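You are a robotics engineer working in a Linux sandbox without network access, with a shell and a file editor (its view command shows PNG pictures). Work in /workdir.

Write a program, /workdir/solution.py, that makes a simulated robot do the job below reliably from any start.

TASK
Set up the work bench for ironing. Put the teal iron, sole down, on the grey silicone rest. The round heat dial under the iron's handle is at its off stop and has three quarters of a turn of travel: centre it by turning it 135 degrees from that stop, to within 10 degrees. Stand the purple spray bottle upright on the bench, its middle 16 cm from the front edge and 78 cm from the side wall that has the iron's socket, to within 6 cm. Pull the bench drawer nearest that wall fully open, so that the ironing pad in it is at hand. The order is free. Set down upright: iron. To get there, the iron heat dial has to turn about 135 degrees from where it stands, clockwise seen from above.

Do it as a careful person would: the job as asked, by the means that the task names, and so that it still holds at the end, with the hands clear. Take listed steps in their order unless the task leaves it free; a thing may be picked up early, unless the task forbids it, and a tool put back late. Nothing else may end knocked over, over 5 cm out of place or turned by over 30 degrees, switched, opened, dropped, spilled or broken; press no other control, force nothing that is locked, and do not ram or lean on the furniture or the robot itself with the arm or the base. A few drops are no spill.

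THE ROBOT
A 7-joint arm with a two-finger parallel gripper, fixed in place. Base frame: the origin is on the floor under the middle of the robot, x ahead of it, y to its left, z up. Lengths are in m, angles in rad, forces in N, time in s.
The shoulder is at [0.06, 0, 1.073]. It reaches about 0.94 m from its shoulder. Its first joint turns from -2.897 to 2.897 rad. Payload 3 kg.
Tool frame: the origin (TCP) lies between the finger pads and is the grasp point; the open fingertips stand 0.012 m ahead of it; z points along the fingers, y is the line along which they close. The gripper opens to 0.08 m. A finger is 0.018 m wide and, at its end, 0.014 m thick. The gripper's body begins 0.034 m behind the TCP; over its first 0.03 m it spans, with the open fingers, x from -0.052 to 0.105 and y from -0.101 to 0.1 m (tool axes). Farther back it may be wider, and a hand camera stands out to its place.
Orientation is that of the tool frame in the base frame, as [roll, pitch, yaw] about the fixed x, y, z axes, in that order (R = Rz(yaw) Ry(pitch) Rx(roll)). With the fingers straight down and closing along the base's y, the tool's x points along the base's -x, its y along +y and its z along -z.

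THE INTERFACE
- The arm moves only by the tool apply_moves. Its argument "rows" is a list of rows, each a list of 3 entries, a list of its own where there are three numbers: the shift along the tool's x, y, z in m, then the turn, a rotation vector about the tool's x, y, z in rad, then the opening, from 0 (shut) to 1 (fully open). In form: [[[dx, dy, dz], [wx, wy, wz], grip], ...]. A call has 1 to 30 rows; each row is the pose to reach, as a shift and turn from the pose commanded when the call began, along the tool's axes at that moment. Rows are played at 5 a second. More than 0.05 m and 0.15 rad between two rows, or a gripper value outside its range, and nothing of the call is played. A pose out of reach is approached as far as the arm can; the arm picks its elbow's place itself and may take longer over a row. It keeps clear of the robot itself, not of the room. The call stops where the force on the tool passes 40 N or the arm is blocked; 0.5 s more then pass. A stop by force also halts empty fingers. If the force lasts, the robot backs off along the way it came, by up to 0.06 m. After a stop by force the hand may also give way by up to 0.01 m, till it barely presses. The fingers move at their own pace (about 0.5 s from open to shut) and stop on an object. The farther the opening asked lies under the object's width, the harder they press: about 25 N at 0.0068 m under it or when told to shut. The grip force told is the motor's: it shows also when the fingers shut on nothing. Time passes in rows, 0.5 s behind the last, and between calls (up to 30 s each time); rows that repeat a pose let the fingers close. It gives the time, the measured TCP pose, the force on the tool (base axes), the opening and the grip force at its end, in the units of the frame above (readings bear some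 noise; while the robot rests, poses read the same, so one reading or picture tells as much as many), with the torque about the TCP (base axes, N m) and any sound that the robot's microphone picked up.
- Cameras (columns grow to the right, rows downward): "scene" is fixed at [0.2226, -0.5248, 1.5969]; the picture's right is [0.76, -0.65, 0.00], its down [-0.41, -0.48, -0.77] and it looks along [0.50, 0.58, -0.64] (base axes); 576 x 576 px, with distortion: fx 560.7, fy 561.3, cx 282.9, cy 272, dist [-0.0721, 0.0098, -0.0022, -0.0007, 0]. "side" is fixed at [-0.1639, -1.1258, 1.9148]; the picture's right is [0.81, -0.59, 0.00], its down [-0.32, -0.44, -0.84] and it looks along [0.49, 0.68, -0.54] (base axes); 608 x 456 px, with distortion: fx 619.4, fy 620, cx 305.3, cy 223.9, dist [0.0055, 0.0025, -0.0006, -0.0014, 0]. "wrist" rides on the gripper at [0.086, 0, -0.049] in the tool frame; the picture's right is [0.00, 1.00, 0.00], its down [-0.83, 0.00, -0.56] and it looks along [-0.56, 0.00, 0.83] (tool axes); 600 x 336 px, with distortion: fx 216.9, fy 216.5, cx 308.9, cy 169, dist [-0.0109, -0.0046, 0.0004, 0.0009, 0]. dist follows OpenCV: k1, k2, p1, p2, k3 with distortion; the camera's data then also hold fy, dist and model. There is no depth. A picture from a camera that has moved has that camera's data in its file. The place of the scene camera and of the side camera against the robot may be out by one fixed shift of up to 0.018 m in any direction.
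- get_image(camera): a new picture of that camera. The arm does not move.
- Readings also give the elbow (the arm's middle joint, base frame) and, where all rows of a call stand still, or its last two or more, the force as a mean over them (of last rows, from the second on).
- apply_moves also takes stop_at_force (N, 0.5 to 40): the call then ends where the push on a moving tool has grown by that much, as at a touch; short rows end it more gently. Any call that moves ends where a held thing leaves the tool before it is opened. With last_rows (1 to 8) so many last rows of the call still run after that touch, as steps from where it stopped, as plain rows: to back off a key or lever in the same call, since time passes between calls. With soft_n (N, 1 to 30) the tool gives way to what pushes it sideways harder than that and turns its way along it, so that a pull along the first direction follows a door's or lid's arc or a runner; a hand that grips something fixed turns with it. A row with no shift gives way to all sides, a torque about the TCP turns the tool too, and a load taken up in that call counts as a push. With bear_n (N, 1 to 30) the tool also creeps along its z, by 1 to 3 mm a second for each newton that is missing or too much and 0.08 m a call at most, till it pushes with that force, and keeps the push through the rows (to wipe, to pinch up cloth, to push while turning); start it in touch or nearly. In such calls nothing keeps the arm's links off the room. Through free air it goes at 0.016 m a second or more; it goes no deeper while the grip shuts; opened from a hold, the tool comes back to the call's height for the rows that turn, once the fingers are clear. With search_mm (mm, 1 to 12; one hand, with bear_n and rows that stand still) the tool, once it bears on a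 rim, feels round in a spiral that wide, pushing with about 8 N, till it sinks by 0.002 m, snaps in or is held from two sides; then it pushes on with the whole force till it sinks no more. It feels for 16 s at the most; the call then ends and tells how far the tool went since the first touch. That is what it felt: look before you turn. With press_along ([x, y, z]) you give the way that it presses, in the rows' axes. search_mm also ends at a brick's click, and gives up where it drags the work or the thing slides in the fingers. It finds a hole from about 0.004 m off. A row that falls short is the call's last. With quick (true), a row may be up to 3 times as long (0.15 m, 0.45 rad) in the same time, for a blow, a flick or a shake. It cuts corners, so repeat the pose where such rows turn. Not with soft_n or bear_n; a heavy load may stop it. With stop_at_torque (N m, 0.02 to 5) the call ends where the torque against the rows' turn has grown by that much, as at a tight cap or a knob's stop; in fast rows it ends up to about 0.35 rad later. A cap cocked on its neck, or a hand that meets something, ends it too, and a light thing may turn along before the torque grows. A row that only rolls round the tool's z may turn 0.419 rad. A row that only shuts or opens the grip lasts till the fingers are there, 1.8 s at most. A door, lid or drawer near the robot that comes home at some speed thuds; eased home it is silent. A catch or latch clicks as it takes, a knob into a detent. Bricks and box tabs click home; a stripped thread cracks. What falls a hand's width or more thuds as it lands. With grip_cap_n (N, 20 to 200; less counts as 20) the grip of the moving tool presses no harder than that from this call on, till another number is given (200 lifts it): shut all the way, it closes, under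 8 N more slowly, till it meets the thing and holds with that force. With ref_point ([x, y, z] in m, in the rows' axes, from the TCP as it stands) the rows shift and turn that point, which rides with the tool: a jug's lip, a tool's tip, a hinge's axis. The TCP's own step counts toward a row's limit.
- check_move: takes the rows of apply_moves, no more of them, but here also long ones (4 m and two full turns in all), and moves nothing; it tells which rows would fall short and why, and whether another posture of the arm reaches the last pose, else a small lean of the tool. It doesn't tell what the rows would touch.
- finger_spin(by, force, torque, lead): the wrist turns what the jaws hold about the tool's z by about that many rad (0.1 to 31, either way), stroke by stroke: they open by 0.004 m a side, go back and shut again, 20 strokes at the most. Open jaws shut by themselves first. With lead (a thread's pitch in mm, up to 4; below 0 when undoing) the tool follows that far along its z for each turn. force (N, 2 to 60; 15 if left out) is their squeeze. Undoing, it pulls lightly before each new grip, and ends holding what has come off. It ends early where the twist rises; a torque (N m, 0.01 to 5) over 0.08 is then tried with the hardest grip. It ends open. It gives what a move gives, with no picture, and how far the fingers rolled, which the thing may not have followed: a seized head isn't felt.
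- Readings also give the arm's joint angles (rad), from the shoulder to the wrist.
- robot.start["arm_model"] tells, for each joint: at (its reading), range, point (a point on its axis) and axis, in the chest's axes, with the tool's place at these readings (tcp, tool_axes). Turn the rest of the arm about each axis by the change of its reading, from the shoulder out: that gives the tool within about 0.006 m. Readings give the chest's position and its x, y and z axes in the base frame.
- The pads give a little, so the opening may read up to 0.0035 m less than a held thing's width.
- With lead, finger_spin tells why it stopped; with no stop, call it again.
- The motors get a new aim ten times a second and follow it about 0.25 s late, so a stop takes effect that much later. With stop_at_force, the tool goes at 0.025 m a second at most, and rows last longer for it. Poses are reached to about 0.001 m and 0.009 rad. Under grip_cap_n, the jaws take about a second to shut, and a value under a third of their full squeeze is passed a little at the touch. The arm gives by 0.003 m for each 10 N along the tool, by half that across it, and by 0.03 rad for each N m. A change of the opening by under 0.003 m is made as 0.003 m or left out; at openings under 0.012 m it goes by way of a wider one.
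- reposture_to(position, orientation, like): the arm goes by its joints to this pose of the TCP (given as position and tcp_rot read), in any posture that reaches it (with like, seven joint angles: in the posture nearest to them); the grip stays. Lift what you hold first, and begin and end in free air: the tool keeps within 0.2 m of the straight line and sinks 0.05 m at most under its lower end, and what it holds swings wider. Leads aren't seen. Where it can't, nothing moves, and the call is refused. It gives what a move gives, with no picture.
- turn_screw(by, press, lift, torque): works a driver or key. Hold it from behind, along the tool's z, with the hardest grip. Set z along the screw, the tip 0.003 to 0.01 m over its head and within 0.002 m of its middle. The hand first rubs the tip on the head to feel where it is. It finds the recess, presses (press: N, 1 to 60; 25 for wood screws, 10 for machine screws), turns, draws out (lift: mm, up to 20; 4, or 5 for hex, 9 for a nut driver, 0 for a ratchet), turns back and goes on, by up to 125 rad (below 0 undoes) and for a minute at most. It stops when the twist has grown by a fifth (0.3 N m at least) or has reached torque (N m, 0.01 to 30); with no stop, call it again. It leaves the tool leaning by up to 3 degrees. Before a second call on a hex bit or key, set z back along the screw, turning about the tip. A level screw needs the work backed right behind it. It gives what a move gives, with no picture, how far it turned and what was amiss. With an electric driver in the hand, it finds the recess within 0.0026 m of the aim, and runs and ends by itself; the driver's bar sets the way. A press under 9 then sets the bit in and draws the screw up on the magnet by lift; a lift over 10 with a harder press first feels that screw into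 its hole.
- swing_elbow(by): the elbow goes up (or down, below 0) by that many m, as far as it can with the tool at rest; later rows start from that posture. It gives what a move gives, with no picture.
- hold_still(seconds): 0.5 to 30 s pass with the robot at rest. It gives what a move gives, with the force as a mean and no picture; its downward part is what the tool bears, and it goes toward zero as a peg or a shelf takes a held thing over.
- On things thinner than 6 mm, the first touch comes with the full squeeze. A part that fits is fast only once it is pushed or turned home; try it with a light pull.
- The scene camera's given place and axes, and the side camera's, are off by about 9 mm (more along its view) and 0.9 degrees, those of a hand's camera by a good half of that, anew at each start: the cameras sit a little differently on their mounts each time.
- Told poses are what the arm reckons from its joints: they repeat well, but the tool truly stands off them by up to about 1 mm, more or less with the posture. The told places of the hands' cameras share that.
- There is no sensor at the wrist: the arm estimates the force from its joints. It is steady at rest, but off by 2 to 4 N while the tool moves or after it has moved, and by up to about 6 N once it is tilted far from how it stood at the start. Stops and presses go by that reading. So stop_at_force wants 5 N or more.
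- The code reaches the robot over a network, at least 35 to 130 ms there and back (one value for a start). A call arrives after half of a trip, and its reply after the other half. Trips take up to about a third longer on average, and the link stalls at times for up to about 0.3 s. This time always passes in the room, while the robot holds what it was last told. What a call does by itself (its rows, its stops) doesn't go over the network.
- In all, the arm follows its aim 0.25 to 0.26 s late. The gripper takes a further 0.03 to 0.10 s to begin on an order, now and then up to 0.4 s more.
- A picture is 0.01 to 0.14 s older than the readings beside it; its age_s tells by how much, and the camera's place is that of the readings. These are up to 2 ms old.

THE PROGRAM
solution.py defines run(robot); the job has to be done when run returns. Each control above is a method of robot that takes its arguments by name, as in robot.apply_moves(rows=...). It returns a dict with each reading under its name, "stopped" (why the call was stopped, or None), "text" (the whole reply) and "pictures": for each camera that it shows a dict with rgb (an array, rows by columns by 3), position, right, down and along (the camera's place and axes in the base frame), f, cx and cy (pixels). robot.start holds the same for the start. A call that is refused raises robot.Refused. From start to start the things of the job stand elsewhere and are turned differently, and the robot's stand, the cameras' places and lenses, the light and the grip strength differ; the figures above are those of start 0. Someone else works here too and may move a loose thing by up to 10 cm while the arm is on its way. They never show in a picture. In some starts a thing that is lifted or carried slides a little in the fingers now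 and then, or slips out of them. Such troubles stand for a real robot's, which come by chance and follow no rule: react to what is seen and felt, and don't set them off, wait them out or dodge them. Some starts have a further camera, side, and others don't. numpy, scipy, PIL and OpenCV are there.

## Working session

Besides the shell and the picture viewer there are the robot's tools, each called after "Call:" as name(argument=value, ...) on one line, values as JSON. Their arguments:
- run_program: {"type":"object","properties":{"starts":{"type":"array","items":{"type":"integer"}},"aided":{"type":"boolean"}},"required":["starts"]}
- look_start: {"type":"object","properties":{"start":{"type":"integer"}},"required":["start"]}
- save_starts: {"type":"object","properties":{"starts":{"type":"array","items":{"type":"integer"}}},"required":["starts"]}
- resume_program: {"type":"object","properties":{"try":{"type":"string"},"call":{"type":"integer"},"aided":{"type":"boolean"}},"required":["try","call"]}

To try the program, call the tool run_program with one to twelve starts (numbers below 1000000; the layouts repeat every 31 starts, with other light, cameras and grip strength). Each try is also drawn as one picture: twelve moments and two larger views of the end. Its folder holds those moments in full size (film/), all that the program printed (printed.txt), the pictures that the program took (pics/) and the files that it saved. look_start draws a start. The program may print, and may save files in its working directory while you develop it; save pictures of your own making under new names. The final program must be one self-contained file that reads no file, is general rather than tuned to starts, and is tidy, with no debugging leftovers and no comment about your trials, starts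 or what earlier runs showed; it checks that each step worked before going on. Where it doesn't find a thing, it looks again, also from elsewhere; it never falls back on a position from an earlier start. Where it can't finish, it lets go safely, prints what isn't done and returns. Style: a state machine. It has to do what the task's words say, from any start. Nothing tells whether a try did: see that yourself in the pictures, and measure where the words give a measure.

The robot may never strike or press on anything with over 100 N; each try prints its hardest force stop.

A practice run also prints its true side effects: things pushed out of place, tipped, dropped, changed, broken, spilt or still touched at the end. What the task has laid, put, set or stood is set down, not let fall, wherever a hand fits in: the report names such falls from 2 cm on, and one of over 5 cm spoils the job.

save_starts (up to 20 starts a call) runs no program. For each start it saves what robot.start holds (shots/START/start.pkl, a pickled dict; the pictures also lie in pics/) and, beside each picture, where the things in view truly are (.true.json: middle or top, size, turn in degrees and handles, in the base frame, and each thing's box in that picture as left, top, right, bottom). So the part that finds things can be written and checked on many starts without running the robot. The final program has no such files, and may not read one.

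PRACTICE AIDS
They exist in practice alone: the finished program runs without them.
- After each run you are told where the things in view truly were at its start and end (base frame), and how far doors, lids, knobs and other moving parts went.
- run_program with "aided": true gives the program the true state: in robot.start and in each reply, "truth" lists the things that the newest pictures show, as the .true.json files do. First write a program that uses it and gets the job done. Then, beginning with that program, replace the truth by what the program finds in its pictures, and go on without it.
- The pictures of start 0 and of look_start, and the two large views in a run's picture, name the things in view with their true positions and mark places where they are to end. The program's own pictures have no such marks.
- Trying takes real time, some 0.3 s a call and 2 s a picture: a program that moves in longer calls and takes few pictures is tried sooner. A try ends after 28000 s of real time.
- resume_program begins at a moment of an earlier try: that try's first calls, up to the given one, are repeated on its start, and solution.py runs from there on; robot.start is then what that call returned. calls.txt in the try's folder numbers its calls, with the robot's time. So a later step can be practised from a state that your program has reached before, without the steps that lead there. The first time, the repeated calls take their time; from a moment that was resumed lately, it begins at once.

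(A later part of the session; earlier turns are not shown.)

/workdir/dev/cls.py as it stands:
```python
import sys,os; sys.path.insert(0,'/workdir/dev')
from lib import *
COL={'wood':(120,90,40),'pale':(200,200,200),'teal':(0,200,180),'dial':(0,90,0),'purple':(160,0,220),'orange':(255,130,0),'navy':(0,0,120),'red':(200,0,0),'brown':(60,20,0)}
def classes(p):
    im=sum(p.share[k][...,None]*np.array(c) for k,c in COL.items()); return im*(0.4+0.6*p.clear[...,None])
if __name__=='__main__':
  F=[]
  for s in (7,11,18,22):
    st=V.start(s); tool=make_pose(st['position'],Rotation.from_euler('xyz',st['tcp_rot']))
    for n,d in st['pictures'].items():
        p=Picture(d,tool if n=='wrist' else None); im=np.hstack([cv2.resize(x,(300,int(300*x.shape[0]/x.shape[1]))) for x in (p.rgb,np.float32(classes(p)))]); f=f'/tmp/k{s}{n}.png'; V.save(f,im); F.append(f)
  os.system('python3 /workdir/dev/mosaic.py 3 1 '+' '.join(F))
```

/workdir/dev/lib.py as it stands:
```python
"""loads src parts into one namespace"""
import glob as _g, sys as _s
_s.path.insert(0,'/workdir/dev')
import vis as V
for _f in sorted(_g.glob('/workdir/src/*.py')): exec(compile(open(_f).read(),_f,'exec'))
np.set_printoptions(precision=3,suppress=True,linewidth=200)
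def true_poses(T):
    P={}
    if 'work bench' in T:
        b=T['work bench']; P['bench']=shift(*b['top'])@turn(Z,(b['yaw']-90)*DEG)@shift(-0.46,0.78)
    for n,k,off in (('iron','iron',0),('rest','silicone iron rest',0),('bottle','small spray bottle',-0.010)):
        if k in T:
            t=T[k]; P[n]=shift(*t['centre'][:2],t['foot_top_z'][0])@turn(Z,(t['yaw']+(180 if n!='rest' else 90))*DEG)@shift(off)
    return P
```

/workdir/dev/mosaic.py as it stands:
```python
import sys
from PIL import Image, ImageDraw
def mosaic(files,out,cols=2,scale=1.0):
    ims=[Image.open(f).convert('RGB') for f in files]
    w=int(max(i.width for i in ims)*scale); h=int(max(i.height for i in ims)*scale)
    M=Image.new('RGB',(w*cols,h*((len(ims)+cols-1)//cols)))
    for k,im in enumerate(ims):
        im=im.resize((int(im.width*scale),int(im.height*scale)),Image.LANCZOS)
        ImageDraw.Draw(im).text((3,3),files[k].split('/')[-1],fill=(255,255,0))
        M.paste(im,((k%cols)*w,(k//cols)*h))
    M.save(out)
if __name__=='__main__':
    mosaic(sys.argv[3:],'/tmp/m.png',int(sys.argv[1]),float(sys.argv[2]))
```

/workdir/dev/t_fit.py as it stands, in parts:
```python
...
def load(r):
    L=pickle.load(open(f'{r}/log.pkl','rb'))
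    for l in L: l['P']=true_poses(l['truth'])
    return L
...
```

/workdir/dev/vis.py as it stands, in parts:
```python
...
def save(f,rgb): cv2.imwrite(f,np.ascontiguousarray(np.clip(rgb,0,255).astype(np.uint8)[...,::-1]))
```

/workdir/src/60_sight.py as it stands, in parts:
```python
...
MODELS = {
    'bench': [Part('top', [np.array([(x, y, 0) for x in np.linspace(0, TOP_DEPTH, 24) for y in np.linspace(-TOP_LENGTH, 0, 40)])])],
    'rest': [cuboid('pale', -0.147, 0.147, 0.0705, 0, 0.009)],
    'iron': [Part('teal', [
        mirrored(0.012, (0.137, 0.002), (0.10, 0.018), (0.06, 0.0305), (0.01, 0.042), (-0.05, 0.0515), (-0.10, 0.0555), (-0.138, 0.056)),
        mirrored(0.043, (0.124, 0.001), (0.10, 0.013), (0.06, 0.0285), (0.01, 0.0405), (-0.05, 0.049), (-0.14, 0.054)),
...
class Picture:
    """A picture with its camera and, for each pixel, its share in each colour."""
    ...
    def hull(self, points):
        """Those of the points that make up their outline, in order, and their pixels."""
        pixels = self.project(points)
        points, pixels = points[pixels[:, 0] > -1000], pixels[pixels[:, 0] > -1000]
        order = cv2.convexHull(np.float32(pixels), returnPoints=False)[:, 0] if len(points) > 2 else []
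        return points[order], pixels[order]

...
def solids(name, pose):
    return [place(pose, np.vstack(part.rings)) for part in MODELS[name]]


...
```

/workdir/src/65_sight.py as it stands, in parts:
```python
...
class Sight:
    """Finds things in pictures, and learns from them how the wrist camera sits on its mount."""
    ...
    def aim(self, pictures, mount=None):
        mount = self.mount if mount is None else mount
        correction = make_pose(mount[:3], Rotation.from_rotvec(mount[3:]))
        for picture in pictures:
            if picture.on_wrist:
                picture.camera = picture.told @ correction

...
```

```bash
cd /workdir/dev; cat > lg.py <<'E'
from lib import *
import pickle,os,sys
from cls import classes
def log(r): return pickle.load(open(f'/workdir/runs/{r}/log.pkl','rb'))
def pic(l):
    p=Picture(l['pic'],l['pose'] if l['cam']=='wrist' else None,l['wood']); S=Sight(); S.mount=l['mount']; S.aim([p]); return p,S
def over(l,mode=0,k=1.5):
    p,S=pic(l); im=cv2.resize(np.float32(classes(p) if mode else (p.rgb/p.rgb.max())**0.8*255),None,fx=k,fy=k,interpolation=cv2.INTER_CUBIC).clip(0,255).astype(np.uint8)
    for n,T in l['poses'].items():
        for part,s in zip(MODELS[n],solids(n,T)):
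            h=p.hull(s)[1]
            if len(h) and part.colour: cv2.polylines(im,[np.int32((h+.5)*k*16-8)],True,(255,0,0),1,cv2.LINE_AA,4)
    return im
if __name__=='__main__':
    F=[]
    for a in sys.argv[2:]:
        r,i,*m=a.split(':'); f=f'/tmp/{r}_{i}_{len(F)}.png'; V.save(f,over(log(r)[int(i)-1],len(m))); F.append(f)
    os.system(f'python3 /workdir/dev/mosaic.py {sys.argv[1]} {1.7/int(sys.argv[1])} '+' '.join(F))
E
grep -B1 -m1 agree ../runs/012_start118/out.txt; grep -B1 "agree" ../runs/012_start118/out.txt | grep pic; python3 lg.py 2 012_start118:12 012_start118:12:1 012_start118:17 012_start118:17:1
```

```text
  25.3   pic 5
  25.3   agree 0.67
  25.3   pic 5
  87.0   pic 12
 123.9   pic 17
 155.7   pic 22
```

View /tmp/m.png

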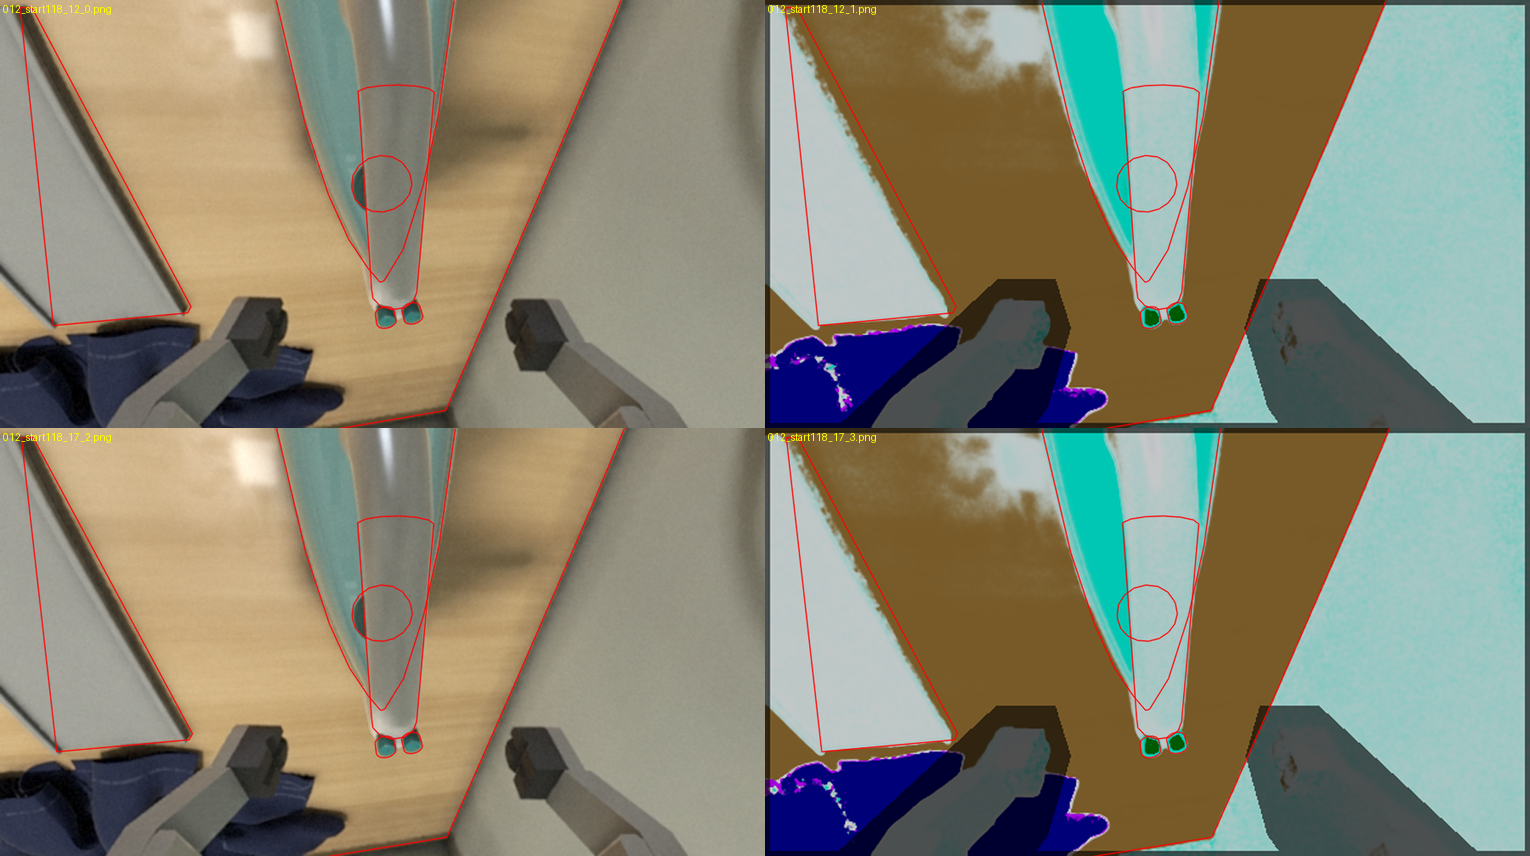

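```bash
cd /workdir; cat mk.sh; wc -l src/*.py dev/trace.py; cat src/10_head.py src/20_geom.py src/30_arm.py
```

```text
#!/bin/sh
cd /workdir; : > solution.py; for f in src/*.py; do case $f in *10_head*|*65_*) ;; *) printf '\n\n' >> solution.py;; esac; cat $f >> solution.py; done
[ "$1" = final ] || cat dev/trace.py >> solution.py
python3 -c "import ast;ast.parse(open('/workdir/solution.py').read())" && wc -l solution.py
   29 src/10_head.py
   74 src/20_geom.py
  155 src/30_arm.py
  181 src/40_scene.py
   67 src/50_driver.py
  204 src/60_sight.py
  136 src/65_sight.py
  338 src/70_job.py
   37 dev/trace.py
 1221 total
"""Sets up the work bench for ironing: spray bottle, iron, heat dial and drawer.

Poses are 4x4 matrices in the base frame. The bench's own frame has its origin on the top, in the
corner of front edge and side wall; its x runs into the bench and its y towards that wall.
"""
from collections import namedtuple
from contextlib import suppress

import cv2
import numpy as np
from scipy.optimize import least_squares
from scipy.spatial.transform import Rotation

X, Y, Z = range(3)
DEG = np.pi / 180

# What the task asks for.
BOTTLE_SPOT = (0.16, -0.78)
DIAL_GOAL = 135 * DEG

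# Sizes of the bench and of the things. A thing's origin lies under its middle, its x points to its nose.
TOP_HEIGHT, TOP_DEPTH, TOP_LENGTH = 0.76, 0.92, 1.56
BAR = (-0.007, -0.327, -0.105)
DRAWER_FACE, DRAWER_TOP, DRAWER_WIDTH, DRAWER_TRAVEL = 0.023, -0.036, 0.456, 0.33
REST_THICKNESS = 0.006
HANDLE_HEIGHT = 0.128
DIAL, DIAL_RADIUS, DIAL_FACE = (-0.0147, 0.0, 0.084), 0.020, 0.0017
HEAD_HEIGHT = 0.208
OPEN = 0.08
# ---------------------------------------------------------------- geometry

def shift(x=0.0, y=0.0, z=0.0):
    """A translation; arrays give a stack of them."""
    xyz = np.stack(np.broadcast_arrays(x, y, z), -1)
    pose = np.tile(np.eye(4), xyz.shape[:-1] + (1, 1))
    pose[..., :3, 3] = xyz
    return pose


def turn(axis, angle):
    """A rotation about X, Y or Z; an array gives a stack of them."""
    i, j = (axis + 1) % 3, (axis + 2) % 3
    pose = np.tile(np.eye(4), np.shape(angle) + (1, 1))
    pose[..., i, i] = pose[..., j, j] = np.cos(angle)
    pose[..., j, i], pose[..., i, j] = np.sin(angle), -np.sin(angle)
    return pose


def make_pose(position, rotation):
    pose = shift(*position)
    pose[:3, :3] = rotation.as_matrix()
    return pose


def along(position, direction):
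    """A pose whose z runs along the direction."""
    x, y, z = direction
    return shift(*position) @ turn(Z, np.arctan2(y, x)) @ turn(Y, np.arctan2(np.hypot(x, y), z))


def place(pose, points):
    return np.asarray(points) @ pose[:3, :3].T + pose[:3, 3]


def heading(pose):
    return np.arctan2(pose[..., 1, 0], pose[..., 0, 0])


def wrap(angle, period=2 * np.pi):
    return (angle + period / 2) % period - period / 2


def between(a, b):
    """Shift and rotation vector that lead from pose a to pose b, in a's axes."""
    step = np.linalg.inv(a) @ b
    return step[:3, 3], Rotation.from_matrix(step[:3, :3]).as_rotvec()


def distance(a, b):
    return np.linalg.norm(a[..., :3, 3] - b[..., :3, 3], axis=-1)


DOWN = turn(Y, np.pi)

# An obstacle: a box between two corners in a frame, grown by pad all round.
Box = namedtuple('Box', 'pose low high pad')


def rod(pose, a, b, radius):
    span = np.subtract(b, a)
    return Box(pose @ along(a, span), (0, 0, 0), (0, 0, np.linalg.norm(span)), radius)


def slack(centres, radii, boxes):
    """Least gap between spheres (centres: ... x 3 x spheres) and each box (result: ... x boxes)."""
    gaps = []
    for box in boxes:
        back = (shift(*np.add(box.low, box.high) / -2) @ np.linalg.inv(box.pose)).astype(np.float32)
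        half = np.float32(np.subtract(box.high, box.low) / 2)[:, None]
        out = np.abs(back[..., :3, :3] @ centres + back[..., :3, 3:]) - half
        depth = np.minimum(out.max(-2), 0)
        gaps.append((np.sqrt((np.maximum(out, 0) ** 2).sum(-2)) + depth - radii).min(-1) - box.pad)
    return np.stack(np.broadcast_arrays(*gaps), -1)
# ---------------------------------------------------------------- the arm's model and planning

STAND = [Box(np.eye(4), (-0.2, -0.125, 0.69), (0.165, 0.225, 0.74), 0.015),
         Box(np.eye(4), (-0.08, -0.08, 0.0), (0.08, 0.08, 0.69), 0.02),
         rod(np.eye(4), (-0.17, 0.17, 0.74), (-0.17, 0.17, 2.0), 0.07),
         Box(np.eye(4), (-0.27, 0.05, 1.5), (-0.05, 0.29, 1.7), 0.0)]
TRUNK = rod(np.eye(4), (0.06, 0, 0.74), (0.06, 0, 1.1), 0.13)
COMFORT = 0.03

Plan = namedtuple('Plan', 'poses joints choice')


def hand_spheres(opening):
    """Rows of x, y, z and radius that cover the hand, in the tool's frame."""
    spheres = [(0.09, 0, -0.058, 0.024), (0.055, 0, -0.078, 0.015), (0, 0, -0.125, 0.047),
               (-0.042, 0, -0.055, 0.014), (-0.04, 0, -0.08, 0.018), (0, -0.06, -0.13, 0.035)]
    for side in (-1, 1):
        spheres += [(0, side * (opening / 2 + 0.006), 0.003, 0.010), (0, side * (opening / 2 + 0.013), -0.02, 0.013),
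                    (0, side * 0.075, -0.092, 0.03), (0, side * 0.03, -0.092, 0.032)]
        spheres += [(side * 0.011, y, -0.045, 0.012) for y in np.linspace(-0.091, 0.091, 9)]
    return np.array(spheres)


class Arm:
    """Kinematics for many postures at once, and the searches built on them."""

    def __init__(self, start):
        model = start['arm_model']
        chest = make_pose(start['chest position'], Rotation.from_matrix(np.transpose(start['chest axes'])))
        frames = [chest @ along(point, axis) for point, axis in zip(model['point'], model['axis'])]
        frames.append(chest @ make_pose(model['tcp'], Rotation.from_matrix(np.transpose(model['tool_axes']))))
        self.links = [frames[0]] + [np.linalg.inv(a) @ b for a, b in zip(frames, frames[1:])]
        self.zero = np.array(model['at'])
        self.low, self.high = np.transpose(model['range'])
        self.low[3], self.high[3], self.high[5] = 0.6, 2.9, 2.5  # neither stretched out nor folded onto itself
        self.shoulder = frames[1]
        self.random = np.random.default_rng(0)

    def frames(self, joints):
        """The frames of the seven joints and the tool: 8 x ... x 3 x 4."""
        cos, sin = np.cos(joints - self.zero)[..., None], np.sin(joints - self.zero)[..., None]
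        frames = np.empty((8,) + joints.shape[:-1] + (3, 4))
        frames[0] = self.links[0][:3]
        for i in range(7):
            frame, c, s = frames[i], cos[..., i, :], sin[..., i, :]
            frame[..., X], frame[..., Y] = c * frame[..., X] + s * frame[..., Y], c * frame[..., Y] - s * frame[..., X]
            frames[i + 1] = (frame.reshape(-1, 4) @ self.links[i + 1]).reshape(frame.shape)
        return frames

    def tool(self, joints):
        return np.vstack([self.frames(joints)[7], (0, 0, 0, 1)])

    def solve(self, goals, joints, steps):
        """Takes the least joint motion towards the goals, as the robot does; gives the joints and the miss."""
        for step in range(steps + 1):
            frames = self.frames(joints)
            tool, axes = frames[7], frames[:7, ..., Z]
            twist = np.cross(tool[..., :3], goals[..., :3, :3], axis=-2).sum(-1) / 2
            error = np.concatenate([goals[..., :3, 3] - tool[..., 3], twist], -1)
            if step == steps:
                return joints, np.linalg.norm(error, axis=-1) + 3 - (tool[..., :3] * goals[..., :3, :3]).sum((-1, -2))
            jacobian = np.concatenate([np.cross(axes, tool[..., 3] - frames[:7, ..., 3]), axes], -1).transpose(1, 0, 2)
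            gram = jacobian.transpose(0, 2, 1) @ jacobian + 1e-4 * np.eye(6)
            move = (jacobian @ np.linalg.solve(gram, error[..., None]))[..., 0]
            move /= np.maximum(1, np.abs(move).max(1, keepdims=True) / 0.5)
            joints = np.clip(joints + move, self.low, self.high)

    def gaps(self, joints, boxes, opening):
        """The arm's gap to each box, to its stand and to its own trunk."""
        frames = self.frames(joints)
        shoulder, elbow, wrist, flange = (frames[i, ..., 3] for i in (1, 3, 5, 6))
        across, tool = frames[5, ..., Z], frames[7]
        limbs = [(elbow, 0.09), (0.35 * shoulder + 0.65 * frames[2, ..., 3], 0.075), (0.7 * elbow + 0.3 * wrist, 0.085),
                 (0.35 * elbow + 0.65 * wrist, 0.075), (wrist + 0.04 * across, 0.065), (wrist - 0.04 * across, 0.065),
                 (flange - 0.115 * tool[..., Z], 0.055), (flange - 0.06 * tool[..., Z], 0.05)]
        hand = hand_spheres(opening)
        centres = np.concatenate([np.stack([centre for centre, _ in limbs], -1),
                                  tool[..., :3] @ hand[:, :3].T + tool[..., 3:]], -1).astype(np.float32)
        radii = np.float32([radius for _, radius in limbs] + list(hand[:, 3]))
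        return np.concatenate([slack(centres, radii, boxes + STAND), slack(centres[..., 4:], radii[4:], [TRUNK])], -1)

    def search(self, task, bounds, now, opening, tries=1200):
        """Finds the best choice within the bounds, with the postures for it; None if nothing fits.

        task turns choices (one column each) into tool paths, the boxes in their way, the gaps of
        what is carried, and a cost.
        """
        low, high = np.transpose(bounds)
        choices = self.random.uniform(low, high, (tries, len(low)))
        seeds = self.random.uniform((-1, -0.6, -1.3, 1.0, -2, 0.5, -3.3), (1.8, 1.3, 1.3, 2.5, 2, 1.8, 1.7), (tries, 7))
        seeds[:tries // 5] = now
        best, best_cost = None, np.inf
        for spread in (0.12, 0.07, 0.04, 0.02, 0):
            poses = task(*choices.T[..., None])[0]
            joints, miss = self.solve(poses[:, 0], seeds, 16)
            keep = np.argsort(np.maximum(miss, 1e-3), kind='stable')[:tries // 2]
            choices, path, miss = choices[keep], [joints[keep]], miss[keep]
            poses, boxes, load_gaps, cost = task(*choices.T[..., None])
            for k in range(1, poses.shape[1]):
                joints, error = self.solve(poses[:, k], path[-1], 3)
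                path.append(joints)
                miss = np.maximum(miss, error)
            path = np.stack(path, 1)
            gaps = np.c_[self.gaps(path, boxes, opening).min(1), load_gaps]
            margin = np.minimum(path - self.low, self.high - path).min(1)
            fault = np.maximum(miss - 0.002, 0) + np.maximum(-gaps, 0).sum(1) + np.maximum(0.03 - margin, 0).sum(1) / 5
            cost = (cost.ravel() + 10 * (fault > 0) + 300 * fault + (np.maximum(1 - gaps / COMFORT, 0) ** 2).sum(1)
                    + 2 * (np.maximum(1 - margin / 0.35, 0) ** 2).sum(1) + 0.1 * np.linalg.norm(path[:, 0] - now, axis=1)
                    + 0.3 * (np.diff(path, axis=1) ** 2).sum((1, 2)))
            order = np.argsort(cost)
            first = order[0]
            if fault[first] == 0 and cost[first] < best_cost:
                best, best_cost = Plan(poses[first], path[first], choices[first]), cost[first]
            parents = np.resize(order[:max(4, int(spread * 300))], tries // 6)
            noise = self.random.normal(0, spread, (len(parents), len(low) + 7))
            choices = np.clip(choices[parents] + noise[:, 7:] * (high - low), low, high)
            seeds = path[parents, 0] + 3 * noise[:, :7]
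        return best

    def route(self, start, goal, boxes, opening):
        """Postures that lead from start to goal, straight in the joints and clear of the boxes; or None."""
        ends = self.gaps(np.array([start, goal]), boxes, opening)
        straight = np.linspace(start, goal, 4)

        def shortest(detours):
            stops = np.tile(straight, (len(detours), 1, 1))
            stops[:, 1:3] = np.clip(stops[:, 1:3] + detours, self.low + 0.03, self.high - 0.03)
            path = (stops[:, :-1, None] + np.linspace(0, 1, 16)[:, None] * np.diff(stops, axis=1)[:, :, None]).reshape(len(stops), -1, 7)
            # Where an end is tight, the gap asked for grows with the way from it.
            wanted = np.minimum.reduce([np.minimum(end + 0.02 * np.linalg.norm(path - q, axis=-1, keepdims=True) - 0.003, 0.02)
                                        for end, q in zip(ends, (start, goal))])
            stops = stops[(self.gaps(path, boxes, opening) >= wanted).all((1, 2))]
            return min(stops, key=lambda way: np.linalg.norm(np.diff(way, axis=0), axis=1).sum(), default=None)

        if shortest(np.zeros((1, 2, 7))) is not None:
            return [goal]
        for spread in (0.3, 0.6, 0.6, 1.0, 1.0):
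            best = shortest(self.random.normal(0, spread, (200, 1, 7)) + self.random.normal(0, spread / 2, (200, 2, 7)))
            if best is not None:
                for _ in range(3):
                    shrink = np.r_[np.ones((1, 2, 7)), self.random.uniform(0.2, 1.15, (60, 2, 7))]
                    best = shortest((best - straight)[1:3] * shrink)
                return list(best[1:])
        return None

    def way_out(self, joints, boxes, opening):
        """The tool's pose after the short straight move that leaves the arm most room."""
        ways = self.random.normal(size=(200, 3))
        ways *= 0.02 / np.linalg.norm(ways, axis=1, keepdims=True)
        path, room = np.tile(joints, (len(ways), 1)), 0
        for step in (1, 2, 3):
            goals = shift(*(step * ways).T) @ self.tool(joints)
            path, miss = self.solve(goals, path, 3)
            room = room - np.exp(-self.gaps(path, boxes, opening) / 0.02).sum(1) - 1000 * miss
        return goals[np.argmax(room)]
```

```bash
cd /workdir; cat src/40_scene.py src/50_driver.py
```

```text
# ---------------------------------------------------------------- the scene and the moves in it

def iron_boxes(pose):
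    handle = [(-0.118, 0, 0.07), (-0.118, 0, 0.105), (-0.085, 0, 0.131), (0.045, 0, 0.126), (0.078, 0, 0.06)]
    return [Box(pose, (-0.135, -0.05, 0), (0.06, 0.05, 0.03), 0.005), Box(pose, (-0.135, -0.022, 0), (0.11, 0.022, 0.064), 0.005),
            rod(pose, (0.046, -0.008, 0.143), (0.046, 0.008, 0.143), 0.008)] + [
        rod(pose, a, b, 0.017) for a, b in zip(handle, handle[1:])]


def bottle_boxes(pose):
    return [rod(pose, (0, 0, 0), (0, 0, 0.12), 0.05), Box(pose, (-0.06, -0.012, 0.15), (0.06, 0.012, 0.222), 0.004)]


def rest_box(pose):
    return Box(pose, (-0.148, -0.07, 0), (0.148, 0.07, 0.012), 0.005)


def drawer_box(bench, pulled, depth=0.4, top=DRAWER_TOP):
    return Box(bench @ shift(DRAWER_FACE - pulled, BAR[Y]), (0, -DRAWER_WIDTH / 2, -0.18), (depth, DRAWER_WIDTH / 2, top), 0.0)


def outline_gaps(poses, outline, boxes):
    """Least gap of a carried thing (outline: its points) to each box, over each of its paths."""
    return slack(poses[..., :3, :3] @ np.transpose(outline) + poses[..., :3, 3:], 0, boxes).min(1)


def ramp(*values):
    return np.array(values, float)


IRON_OUTLINE = [(x, side * y, 0.02) for x, y in ((0.14, 0), (0.06, 0.036), (-0.04, 0.055), (-0.14, 0.057)) for side in (-1, 1)]
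IRON_LIFT, BOTTLE_LIFT = 0.032, 0.018
FINGERTIP = 0.012
HOOK_DEPTH, HOOK_GAP = DRAWER_FACE + 0.028, 0.026
WRIST_CAMERA = make_pose((0.0863, 0, -0.0495), Rotation.from_rotvec((-0.4675, -0.4675, 1.5197)))


class Scene:
    """Where things are believed to be. Its tasks describe moves for Arm.search."""

    def __init__(self):
        self.poses = {}
        self.pulled = 0.0

    def wall(self):
        return Box(self.poses['bench'], (-3, 0, -1), (3, 1, 2), 0.02)

    def laundry(self):
        return Box(self.poses['bench'], (0.52, -TOP_LENGTH, 0), (TOP_DEPTH, -0.2, 0.08), 0.0)

    def cord(self):
        """The room in which the iron's cord may hang between heel and socket."""
        bench = self.poses['bench']
        x, y, _ = between(bench, self.poses['iron'] @ shift(-0.14))[0] if 'iron' in self.poses else (0.15, -0.3, 0)
        return [Box(bench, (x - 0.22, y, 0), (x + 0.22, 0, 0.14), 0.0), Box(bench, (0, -0.22, 0), (0.42, 0, 0.3), 0.0),
                Box(bench, (0.15, -0.1, 0.3), (0.4, 0, 0.55), 0.0)]

    def boxes(self, but=None):
        """All that the arm has to keep clear of."""
        bench = self.poses['bench']
        boxes = [self.wall(), self.laundry(),
                 Box(bench, (0, -TOP_LENGTH, -0.04), (TOP_DEPTH, 0, 0), 0.006),
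                 Box(bench, (0.025, -TOP_LENGTH, -TOP_HEIGHT), (TOP_DEPTH, 0, -0.04), 0.0),
                 Box(bench, (-0.5, -0.07, 0.18), (-0.28, 0, 0.3), 0.015),  # the door's handle
                 Box(bench, (0.0, -0.03, 0.42), (0.4, 0, 0.62), 0.02),  # light switch and socket
                 Box(bench, (0.38, -TOP_LENGTH, 0.56), (TOP_DEPTH, 0, 1.5), 0.0)]  # the hangers on their rail
        if but != 'drawer':
            boxes.append(drawer_box(bench, self.pulled))
        for name, shape in (('iron', iron_boxes), ('bottle', bottle_boxes)):
            if name not in self.poses:
                boxes.append(Box(bench, (0, -1.1, 0), (0.55, 0, 0.23), 0.0))  # it may stand anywhere
            elif name != but:
                boxes += shape(self.poses[name])
        return boxes

    def carry_bottle(self):
        """Down onto the spray head, across to the bottle's spot, and up again."""
        start, goal = self.poses['bottle'], self.poses['bench'] @ shift(*BOTTLE_SPOT)
        way = goal[:3, 3] - start[:3, 3]
        share = ramp(0, 0, 0, 0.25, 0.5, 0.75, 1, 1, 1)
        lift = BOTTLE_LIFT * ramp(0, 0, 1, 1, 1, 1, 1, 0, 0)
        back = 0.07 * ramp(1, 0, 0, 0, 0, 0, 0, 0, 1)
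        others = iron_boxes(self.poses['iron'])[:2] + [self.wall()]

        def task(flip, roll, pitch, spin):
            bottle = shift(way[X] * share, way[Y] * share, lift) @ start @ turn(Z, spin * share)
            grasp = shift(z=HEAD_HEIGHT) @ turn(Z, np.pi * np.floor(flip)) @ turn(X, roll) @ turn(Y, pitch) @ DOWN
            return (bottle @ grasp @ shift(z=-back), self.boxes('bottle') + bottle_boxes(bottle),
                    outline_gaps(bottle, [(0, 0, 0.05)], others) - 0.04, 20 * roll ** 2 + 3 * pitch ** 2 + 0.3 * spin ** 2)
        return task, [(0, 1.99), (-0.15, 0.15), (-0.5, 0.5), (-1.5, 1.5)]

    def carry_iron(self, direct):
        """Takes the iron to the rest, or else to a free spot from where that is easier."""
        start, rest, bench = self.poses['iron'], self.poses['rest'], self.poses['bench']
        share = np.r_[0, 0, np.linspace(0, 1, 9), 1, 1]
        lift = IRON_LIFT * np.r_[0, 0, np.ones(9), 0, 0]
        back = 0.07 * np.r_[1, np.zeros(11), 1]
        askew = wrap(heading(rest) - heading(start), np.pi)
        others = [self.wall()._replace(pad=0.005), self.laundry()] + bottle_boxes(self.poses['bottle'])[:1]

        def carry(goal, spin, flip, roll, pitch, grip_at, delay):
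            way = goal[..., :3, 3] - start[:3, 3]
            iron = (shift(way[..., X] * share, way[..., Y] * share, way[..., Z] * share + lift) @ start
                    @ turn(Z, spin * np.clip((share - delay) / (1 - delay), 0, 1)))
            grasp = shift(grip_at, 0, HANDLE_HEIGHT) @ turn(X, roll) @ turn(Y, pitch) @ turn(Z, np.pi * np.floor(flip)) @ DOWN
            cost = 1.5 * roll ** 2 + 3 * pitch ** 2 + 0.25 * spin ** 2 + 2000 * (grip_at + 0.02) ** 2
            return iron, iron @ grasp @ shift(z=-back), outline_gaps(iron[:, 3:], IRON_OUTLINE, others), cost

        def onto_rest(half_turns, *grip):
            spin = askew + np.pi * np.round(half_turns)
            iron, tool, gaps, cost = carry(rest @ shift(z=REST_THICKNESS), spin, *grip)
            nose_to_wall = np.maximum(np.sin(heading(start) + spin - heading(bench)), 0)
            return tool, self.boxes('iron') + iron_boxes(iron), gaps, cost + 2 * nose_to_wall ** 2

        def nearer(x, y, spin, *grip):
            goal = bench @ shift(x, y)
            iron, tool, gaps, cost = carry(goal, spin, *grip)
            edge = Box(bench, (-1, -2, -1), (0, 0, 1), 0.0)
            gaps = np.c_[gaps, outline_gaps(iron[:, -1:], IRON_OUTLINE, [rest_box(rest), edge])]
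            cost = cost + 2 * wrap(askew - spin, np.pi) ** 2 + 10 * np.linalg.norm(goal[..., :2, 3], axis=-1)
            return tool, self.boxes('iron') + iron_boxes(iron), gaps, cost

        grip = [(0, 1.99), (-0.9, 0.9), (-0.6, 0.6), (-0.045, 0.005), (0, 0.5)]
        return (onto_rest, [(-1.2, 1.2)] + grip) if direct else (nearer, [(0.08, 0.35), (-0.4, -0.12), (-1.6, 1.6)] + grip)

    def stroke_dial(self, wary):
        """Shut fingertips come in under the handle, lean on the dial's rim and roll it along."""
        iron = self.poses['iron']
        back, sideways = ramp(0.07, 0.012, 0.012, 0.012), ramp(0, 0, -0.014, 0.014)

        def task(side, slope, swing, lean):
            rim = iron @ shift(*DIAL) @ turn(Z, np.pi * (np.floor(side) - 0.5) + swing) @ shift(-DIAL_RADIUS)
            tool = rim @ turn(Y, np.pi / 2 + slope) @ turn(X, lean) @ shift(y=sideways, z=-FINGERTIP - back)
            cost = 20 * (slope - 50 * DEG) ** 2 + 8 * swing ** 2 + 20 * lean ** 2
            return tool, self.boxes() + (self.cord() if wary else []), np.zeros((len(side), 0)), cost
        return task, [(0, 1.99), (42 * DEG, 58 * DEG), (-0.5, 0.5), (-0.35, 0.35)]

    def pull_drawer(self, until):
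        """Pinches the bar and draws it out; the hand may pivot a little on the bar."""
        bench = self.poses['bench']
        share = np.r_[0, np.linspace(0, 1, 9), 1]
        back = 0.05 * np.r_[1, np.zeros(9), 1]
        pulled = self.pulled + (until - self.pulled) * share

        def task(flip, slope, swing, more_slope, more_swing, off_middle):
            tool = (bench @ shift(BAR[X] - pulled, BAR[Y] + off_middle, BAR[Z])
                    @ turn(Y, slope + more_slope * share) @ turn(Z, swing + more_swing * share)
                    @ turn(Y, np.pi / 2) @ turn(Z, np.pi * (np.floor(flip) - 0.5)) @ shift(z=-back))
            cost = 6 * more_slope ** 2 + 6 * more_swing ** 2 + 2 * swing ** 2 + slope ** 2 + 500 * off_middle ** 2
            return tool, self.boxes('drawer') + [drawer_box(bench, pulled)], np.zeros((len(flip), 0)), cost
        return task, [(0, 1.99), (-0.2, 0.9), (-0.8, 0.8), (-0.25, 0.25), (-0.25, 0.25), (-0.025, 0.025)]

    def hook_drawer(self):
        """Shut fingertips reach in behind the front of the half-open drawer and draw it out from there."""
        bench = self.poses['bench']
        pulled = np.linspace(self.pulled - HOOK_GAP, DRAWER_TRAVEL + 0.02, 9)[np.r_[0, 0:9, 8]]
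        height = DRAWER_TOP - 0.022 + 0.05 * np.r_[1, np.zeros(9), 1]
        boxes = self.boxes('drawer') + [drawer_box(bench, pulled, depth=0), drawer_box(bench, pulled, top=DRAWER_TOP - 0.04)]

        def task(yaw, roll, pitch, off_middle):
            tool = (bench @ shift(HOOK_DEPTH - pulled, BAR[Y] + off_middle, height)
                    @ turn(X, roll) @ turn(Y, pitch) @ turn(Z, yaw) @ DOWN @ shift(z=-FINGERTIP))
            return tool, boxes, np.zeros((len(yaw), 0)), 5 * roll ** 2 + 5 * pitch ** 2 + 60 * off_middle ** 2 + np.sin(yaw) ** 2
        return task, [(-4, 4), (-0.3, 0.3), (-0.3, 0.3), (-0.12, 0.12)]

    def stand_blocks_drawer(self):
        """Whether the drawer's front has come up to the robot's own stand."""
        front = place(self.poses['bench'] @ shift(DRAWER_FACE - self.pulled, BAR[Y], DRAWER_TOP), np.linspace(-0.5, 0.5, 40)[:, None] * (0, DRAWER_WIDTH, 0))
        return slack(front.T, 0, STAND).min() < 0.005

    def view(self, target, reach, slope, bearing, spread, level=False):
        """Points the wrist camera at the target, so that it shows clear of the fingers."""
        def task(flip, roll, far, steep, swing):
            camera = (shift(*target) @ turn(Z, bearing + swing) @ turn(Y, np.pi / 2 + steep)
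                      @ turn(Z, np.pi * (np.floor(flip) - 0.5) + roll) @ shift(z=-far) @ turn(X, -0.15))
            cost = (((far - np.mean(reach)) / np.ptp(reach)) ** 2 + ((steep - np.mean(slope)) / np.ptp(slope)) ** 2
                    + 0.3 * (swing / spread) ** 2 + 0.3 * roll ** 2)
            boxes = [box._replace(pad=box.pad + 0.015) for box in self.boxes()] + self.cord()
            return camera @ np.linalg.inv(WRIST_CAMERA), boxes, np.zeros((len(flip), 0)), cost
        rolls = (-0.25, 0.25) if level else (-1.57, 1.57)
        return task, [(0, 1.99), rolls, reach, slope, (-spread, spread)]
# ---------------------------------------------------------------- moving the robot

class Setback(Exception):
    """A step did not go as meant; the state machine looks again and decides anew."""


class Driver:
    """Turns poses and postures into the robot's calls and keeps its newest readings."""

    def __init__(self, robot):
        self.robot, self.readings = robot, robot.start
        self.arm = Arm(robot.start)
        self.opening = OPEN

    @property
    def pose(self):
        return make_pose(self.readings['position'], Rotation.from_euler('xyz', self.readings['tcp_rot']))

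    @property
    def joints(self):
        return np.array(self.readings['joint angles'])

    @property
    def width(self):
        return self.readings['grip_width']

    def follow(self, poses, step=0.03, twist=0.1, **options):
        """Goes through the poses in straight lines, step m and twist rad a row. Tells why it stopped, if it did."""
        path = [self.pose]
        for goal in np.reshape(poses, (-1, 4, 4)):
            origin, (way, spin) = path[-1], between(path[-1], goal)
            count = int(max(np.linalg.norm(way) / step, np.linalg.norm(spin) / twist)) + 1
            path += [origin @ make_pose(way * k / count, Rotation.from_rotvec(spin * k / count)) for k in range(1, count + 1)]
        for first in range(1, len(path), 30):
            rows = [[part.tolist() for part in between(path[first - 1], pose)] + [self.opening / OPEN]
                    for pose in path[first:first + 30]]
            self.readings = self.robot.apply_moves(rows=rows, **options)
            if self.readings['stopped']:
                return self.readings['stopped']
            if 'out of reach' in self.readings['text'] and distance(self.pose, path[first + len(rows) - 1]) > 0.008:
                raise Setback('the arm fell short of a pose')
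        return None

    def advance(self, way, **options):
        """Moves along the fingers."""
        return self.follow(self.pose @ shift(z=way), **options)

    def grip(self, opening):
        self.opening = opening
        self.readings = self.robot.apply_moves(rows=[[[0, 0, 0], [0, 0, 0], opening / OPEN]] * 3)

    def travel(self, goal, boxes, shunned):
        """Brings the empty hand to a posture through free air, round the shunned boxes too if there is such a way."""
        stops = (self.arm.route(self.joints, goal, boxes + shunned, self.opening)
                 or self.arm.route(self.joints, goal, boxes, self.opening))
        if stops is None:
            raise Setback('no free way for the arm')
        for start, stop in zip([self.joints] + stops, stops):
            for joints in np.linspace(start, stop, int(np.linalg.norm(stop - start) / 0.8) + 2)[1:]:
                pose = self.arm.tool(joints)
                self.readings = self.robot.reposture_to(position=pose[:3, 3].tolist(), like=joints.tolist(),
                                                        orientation=Rotation.from_matrix(pose[:3, :3]).as_euler('xyz').tolist())
                if self.readings['stopped'] or np.abs(self.joints - joints).max() > 0.3:
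                    raise Setback('the arm did not get to its posture')

    def picture(self, camera):
        return self.robot.get_image(camera=camera)['pictures'][camera]
```

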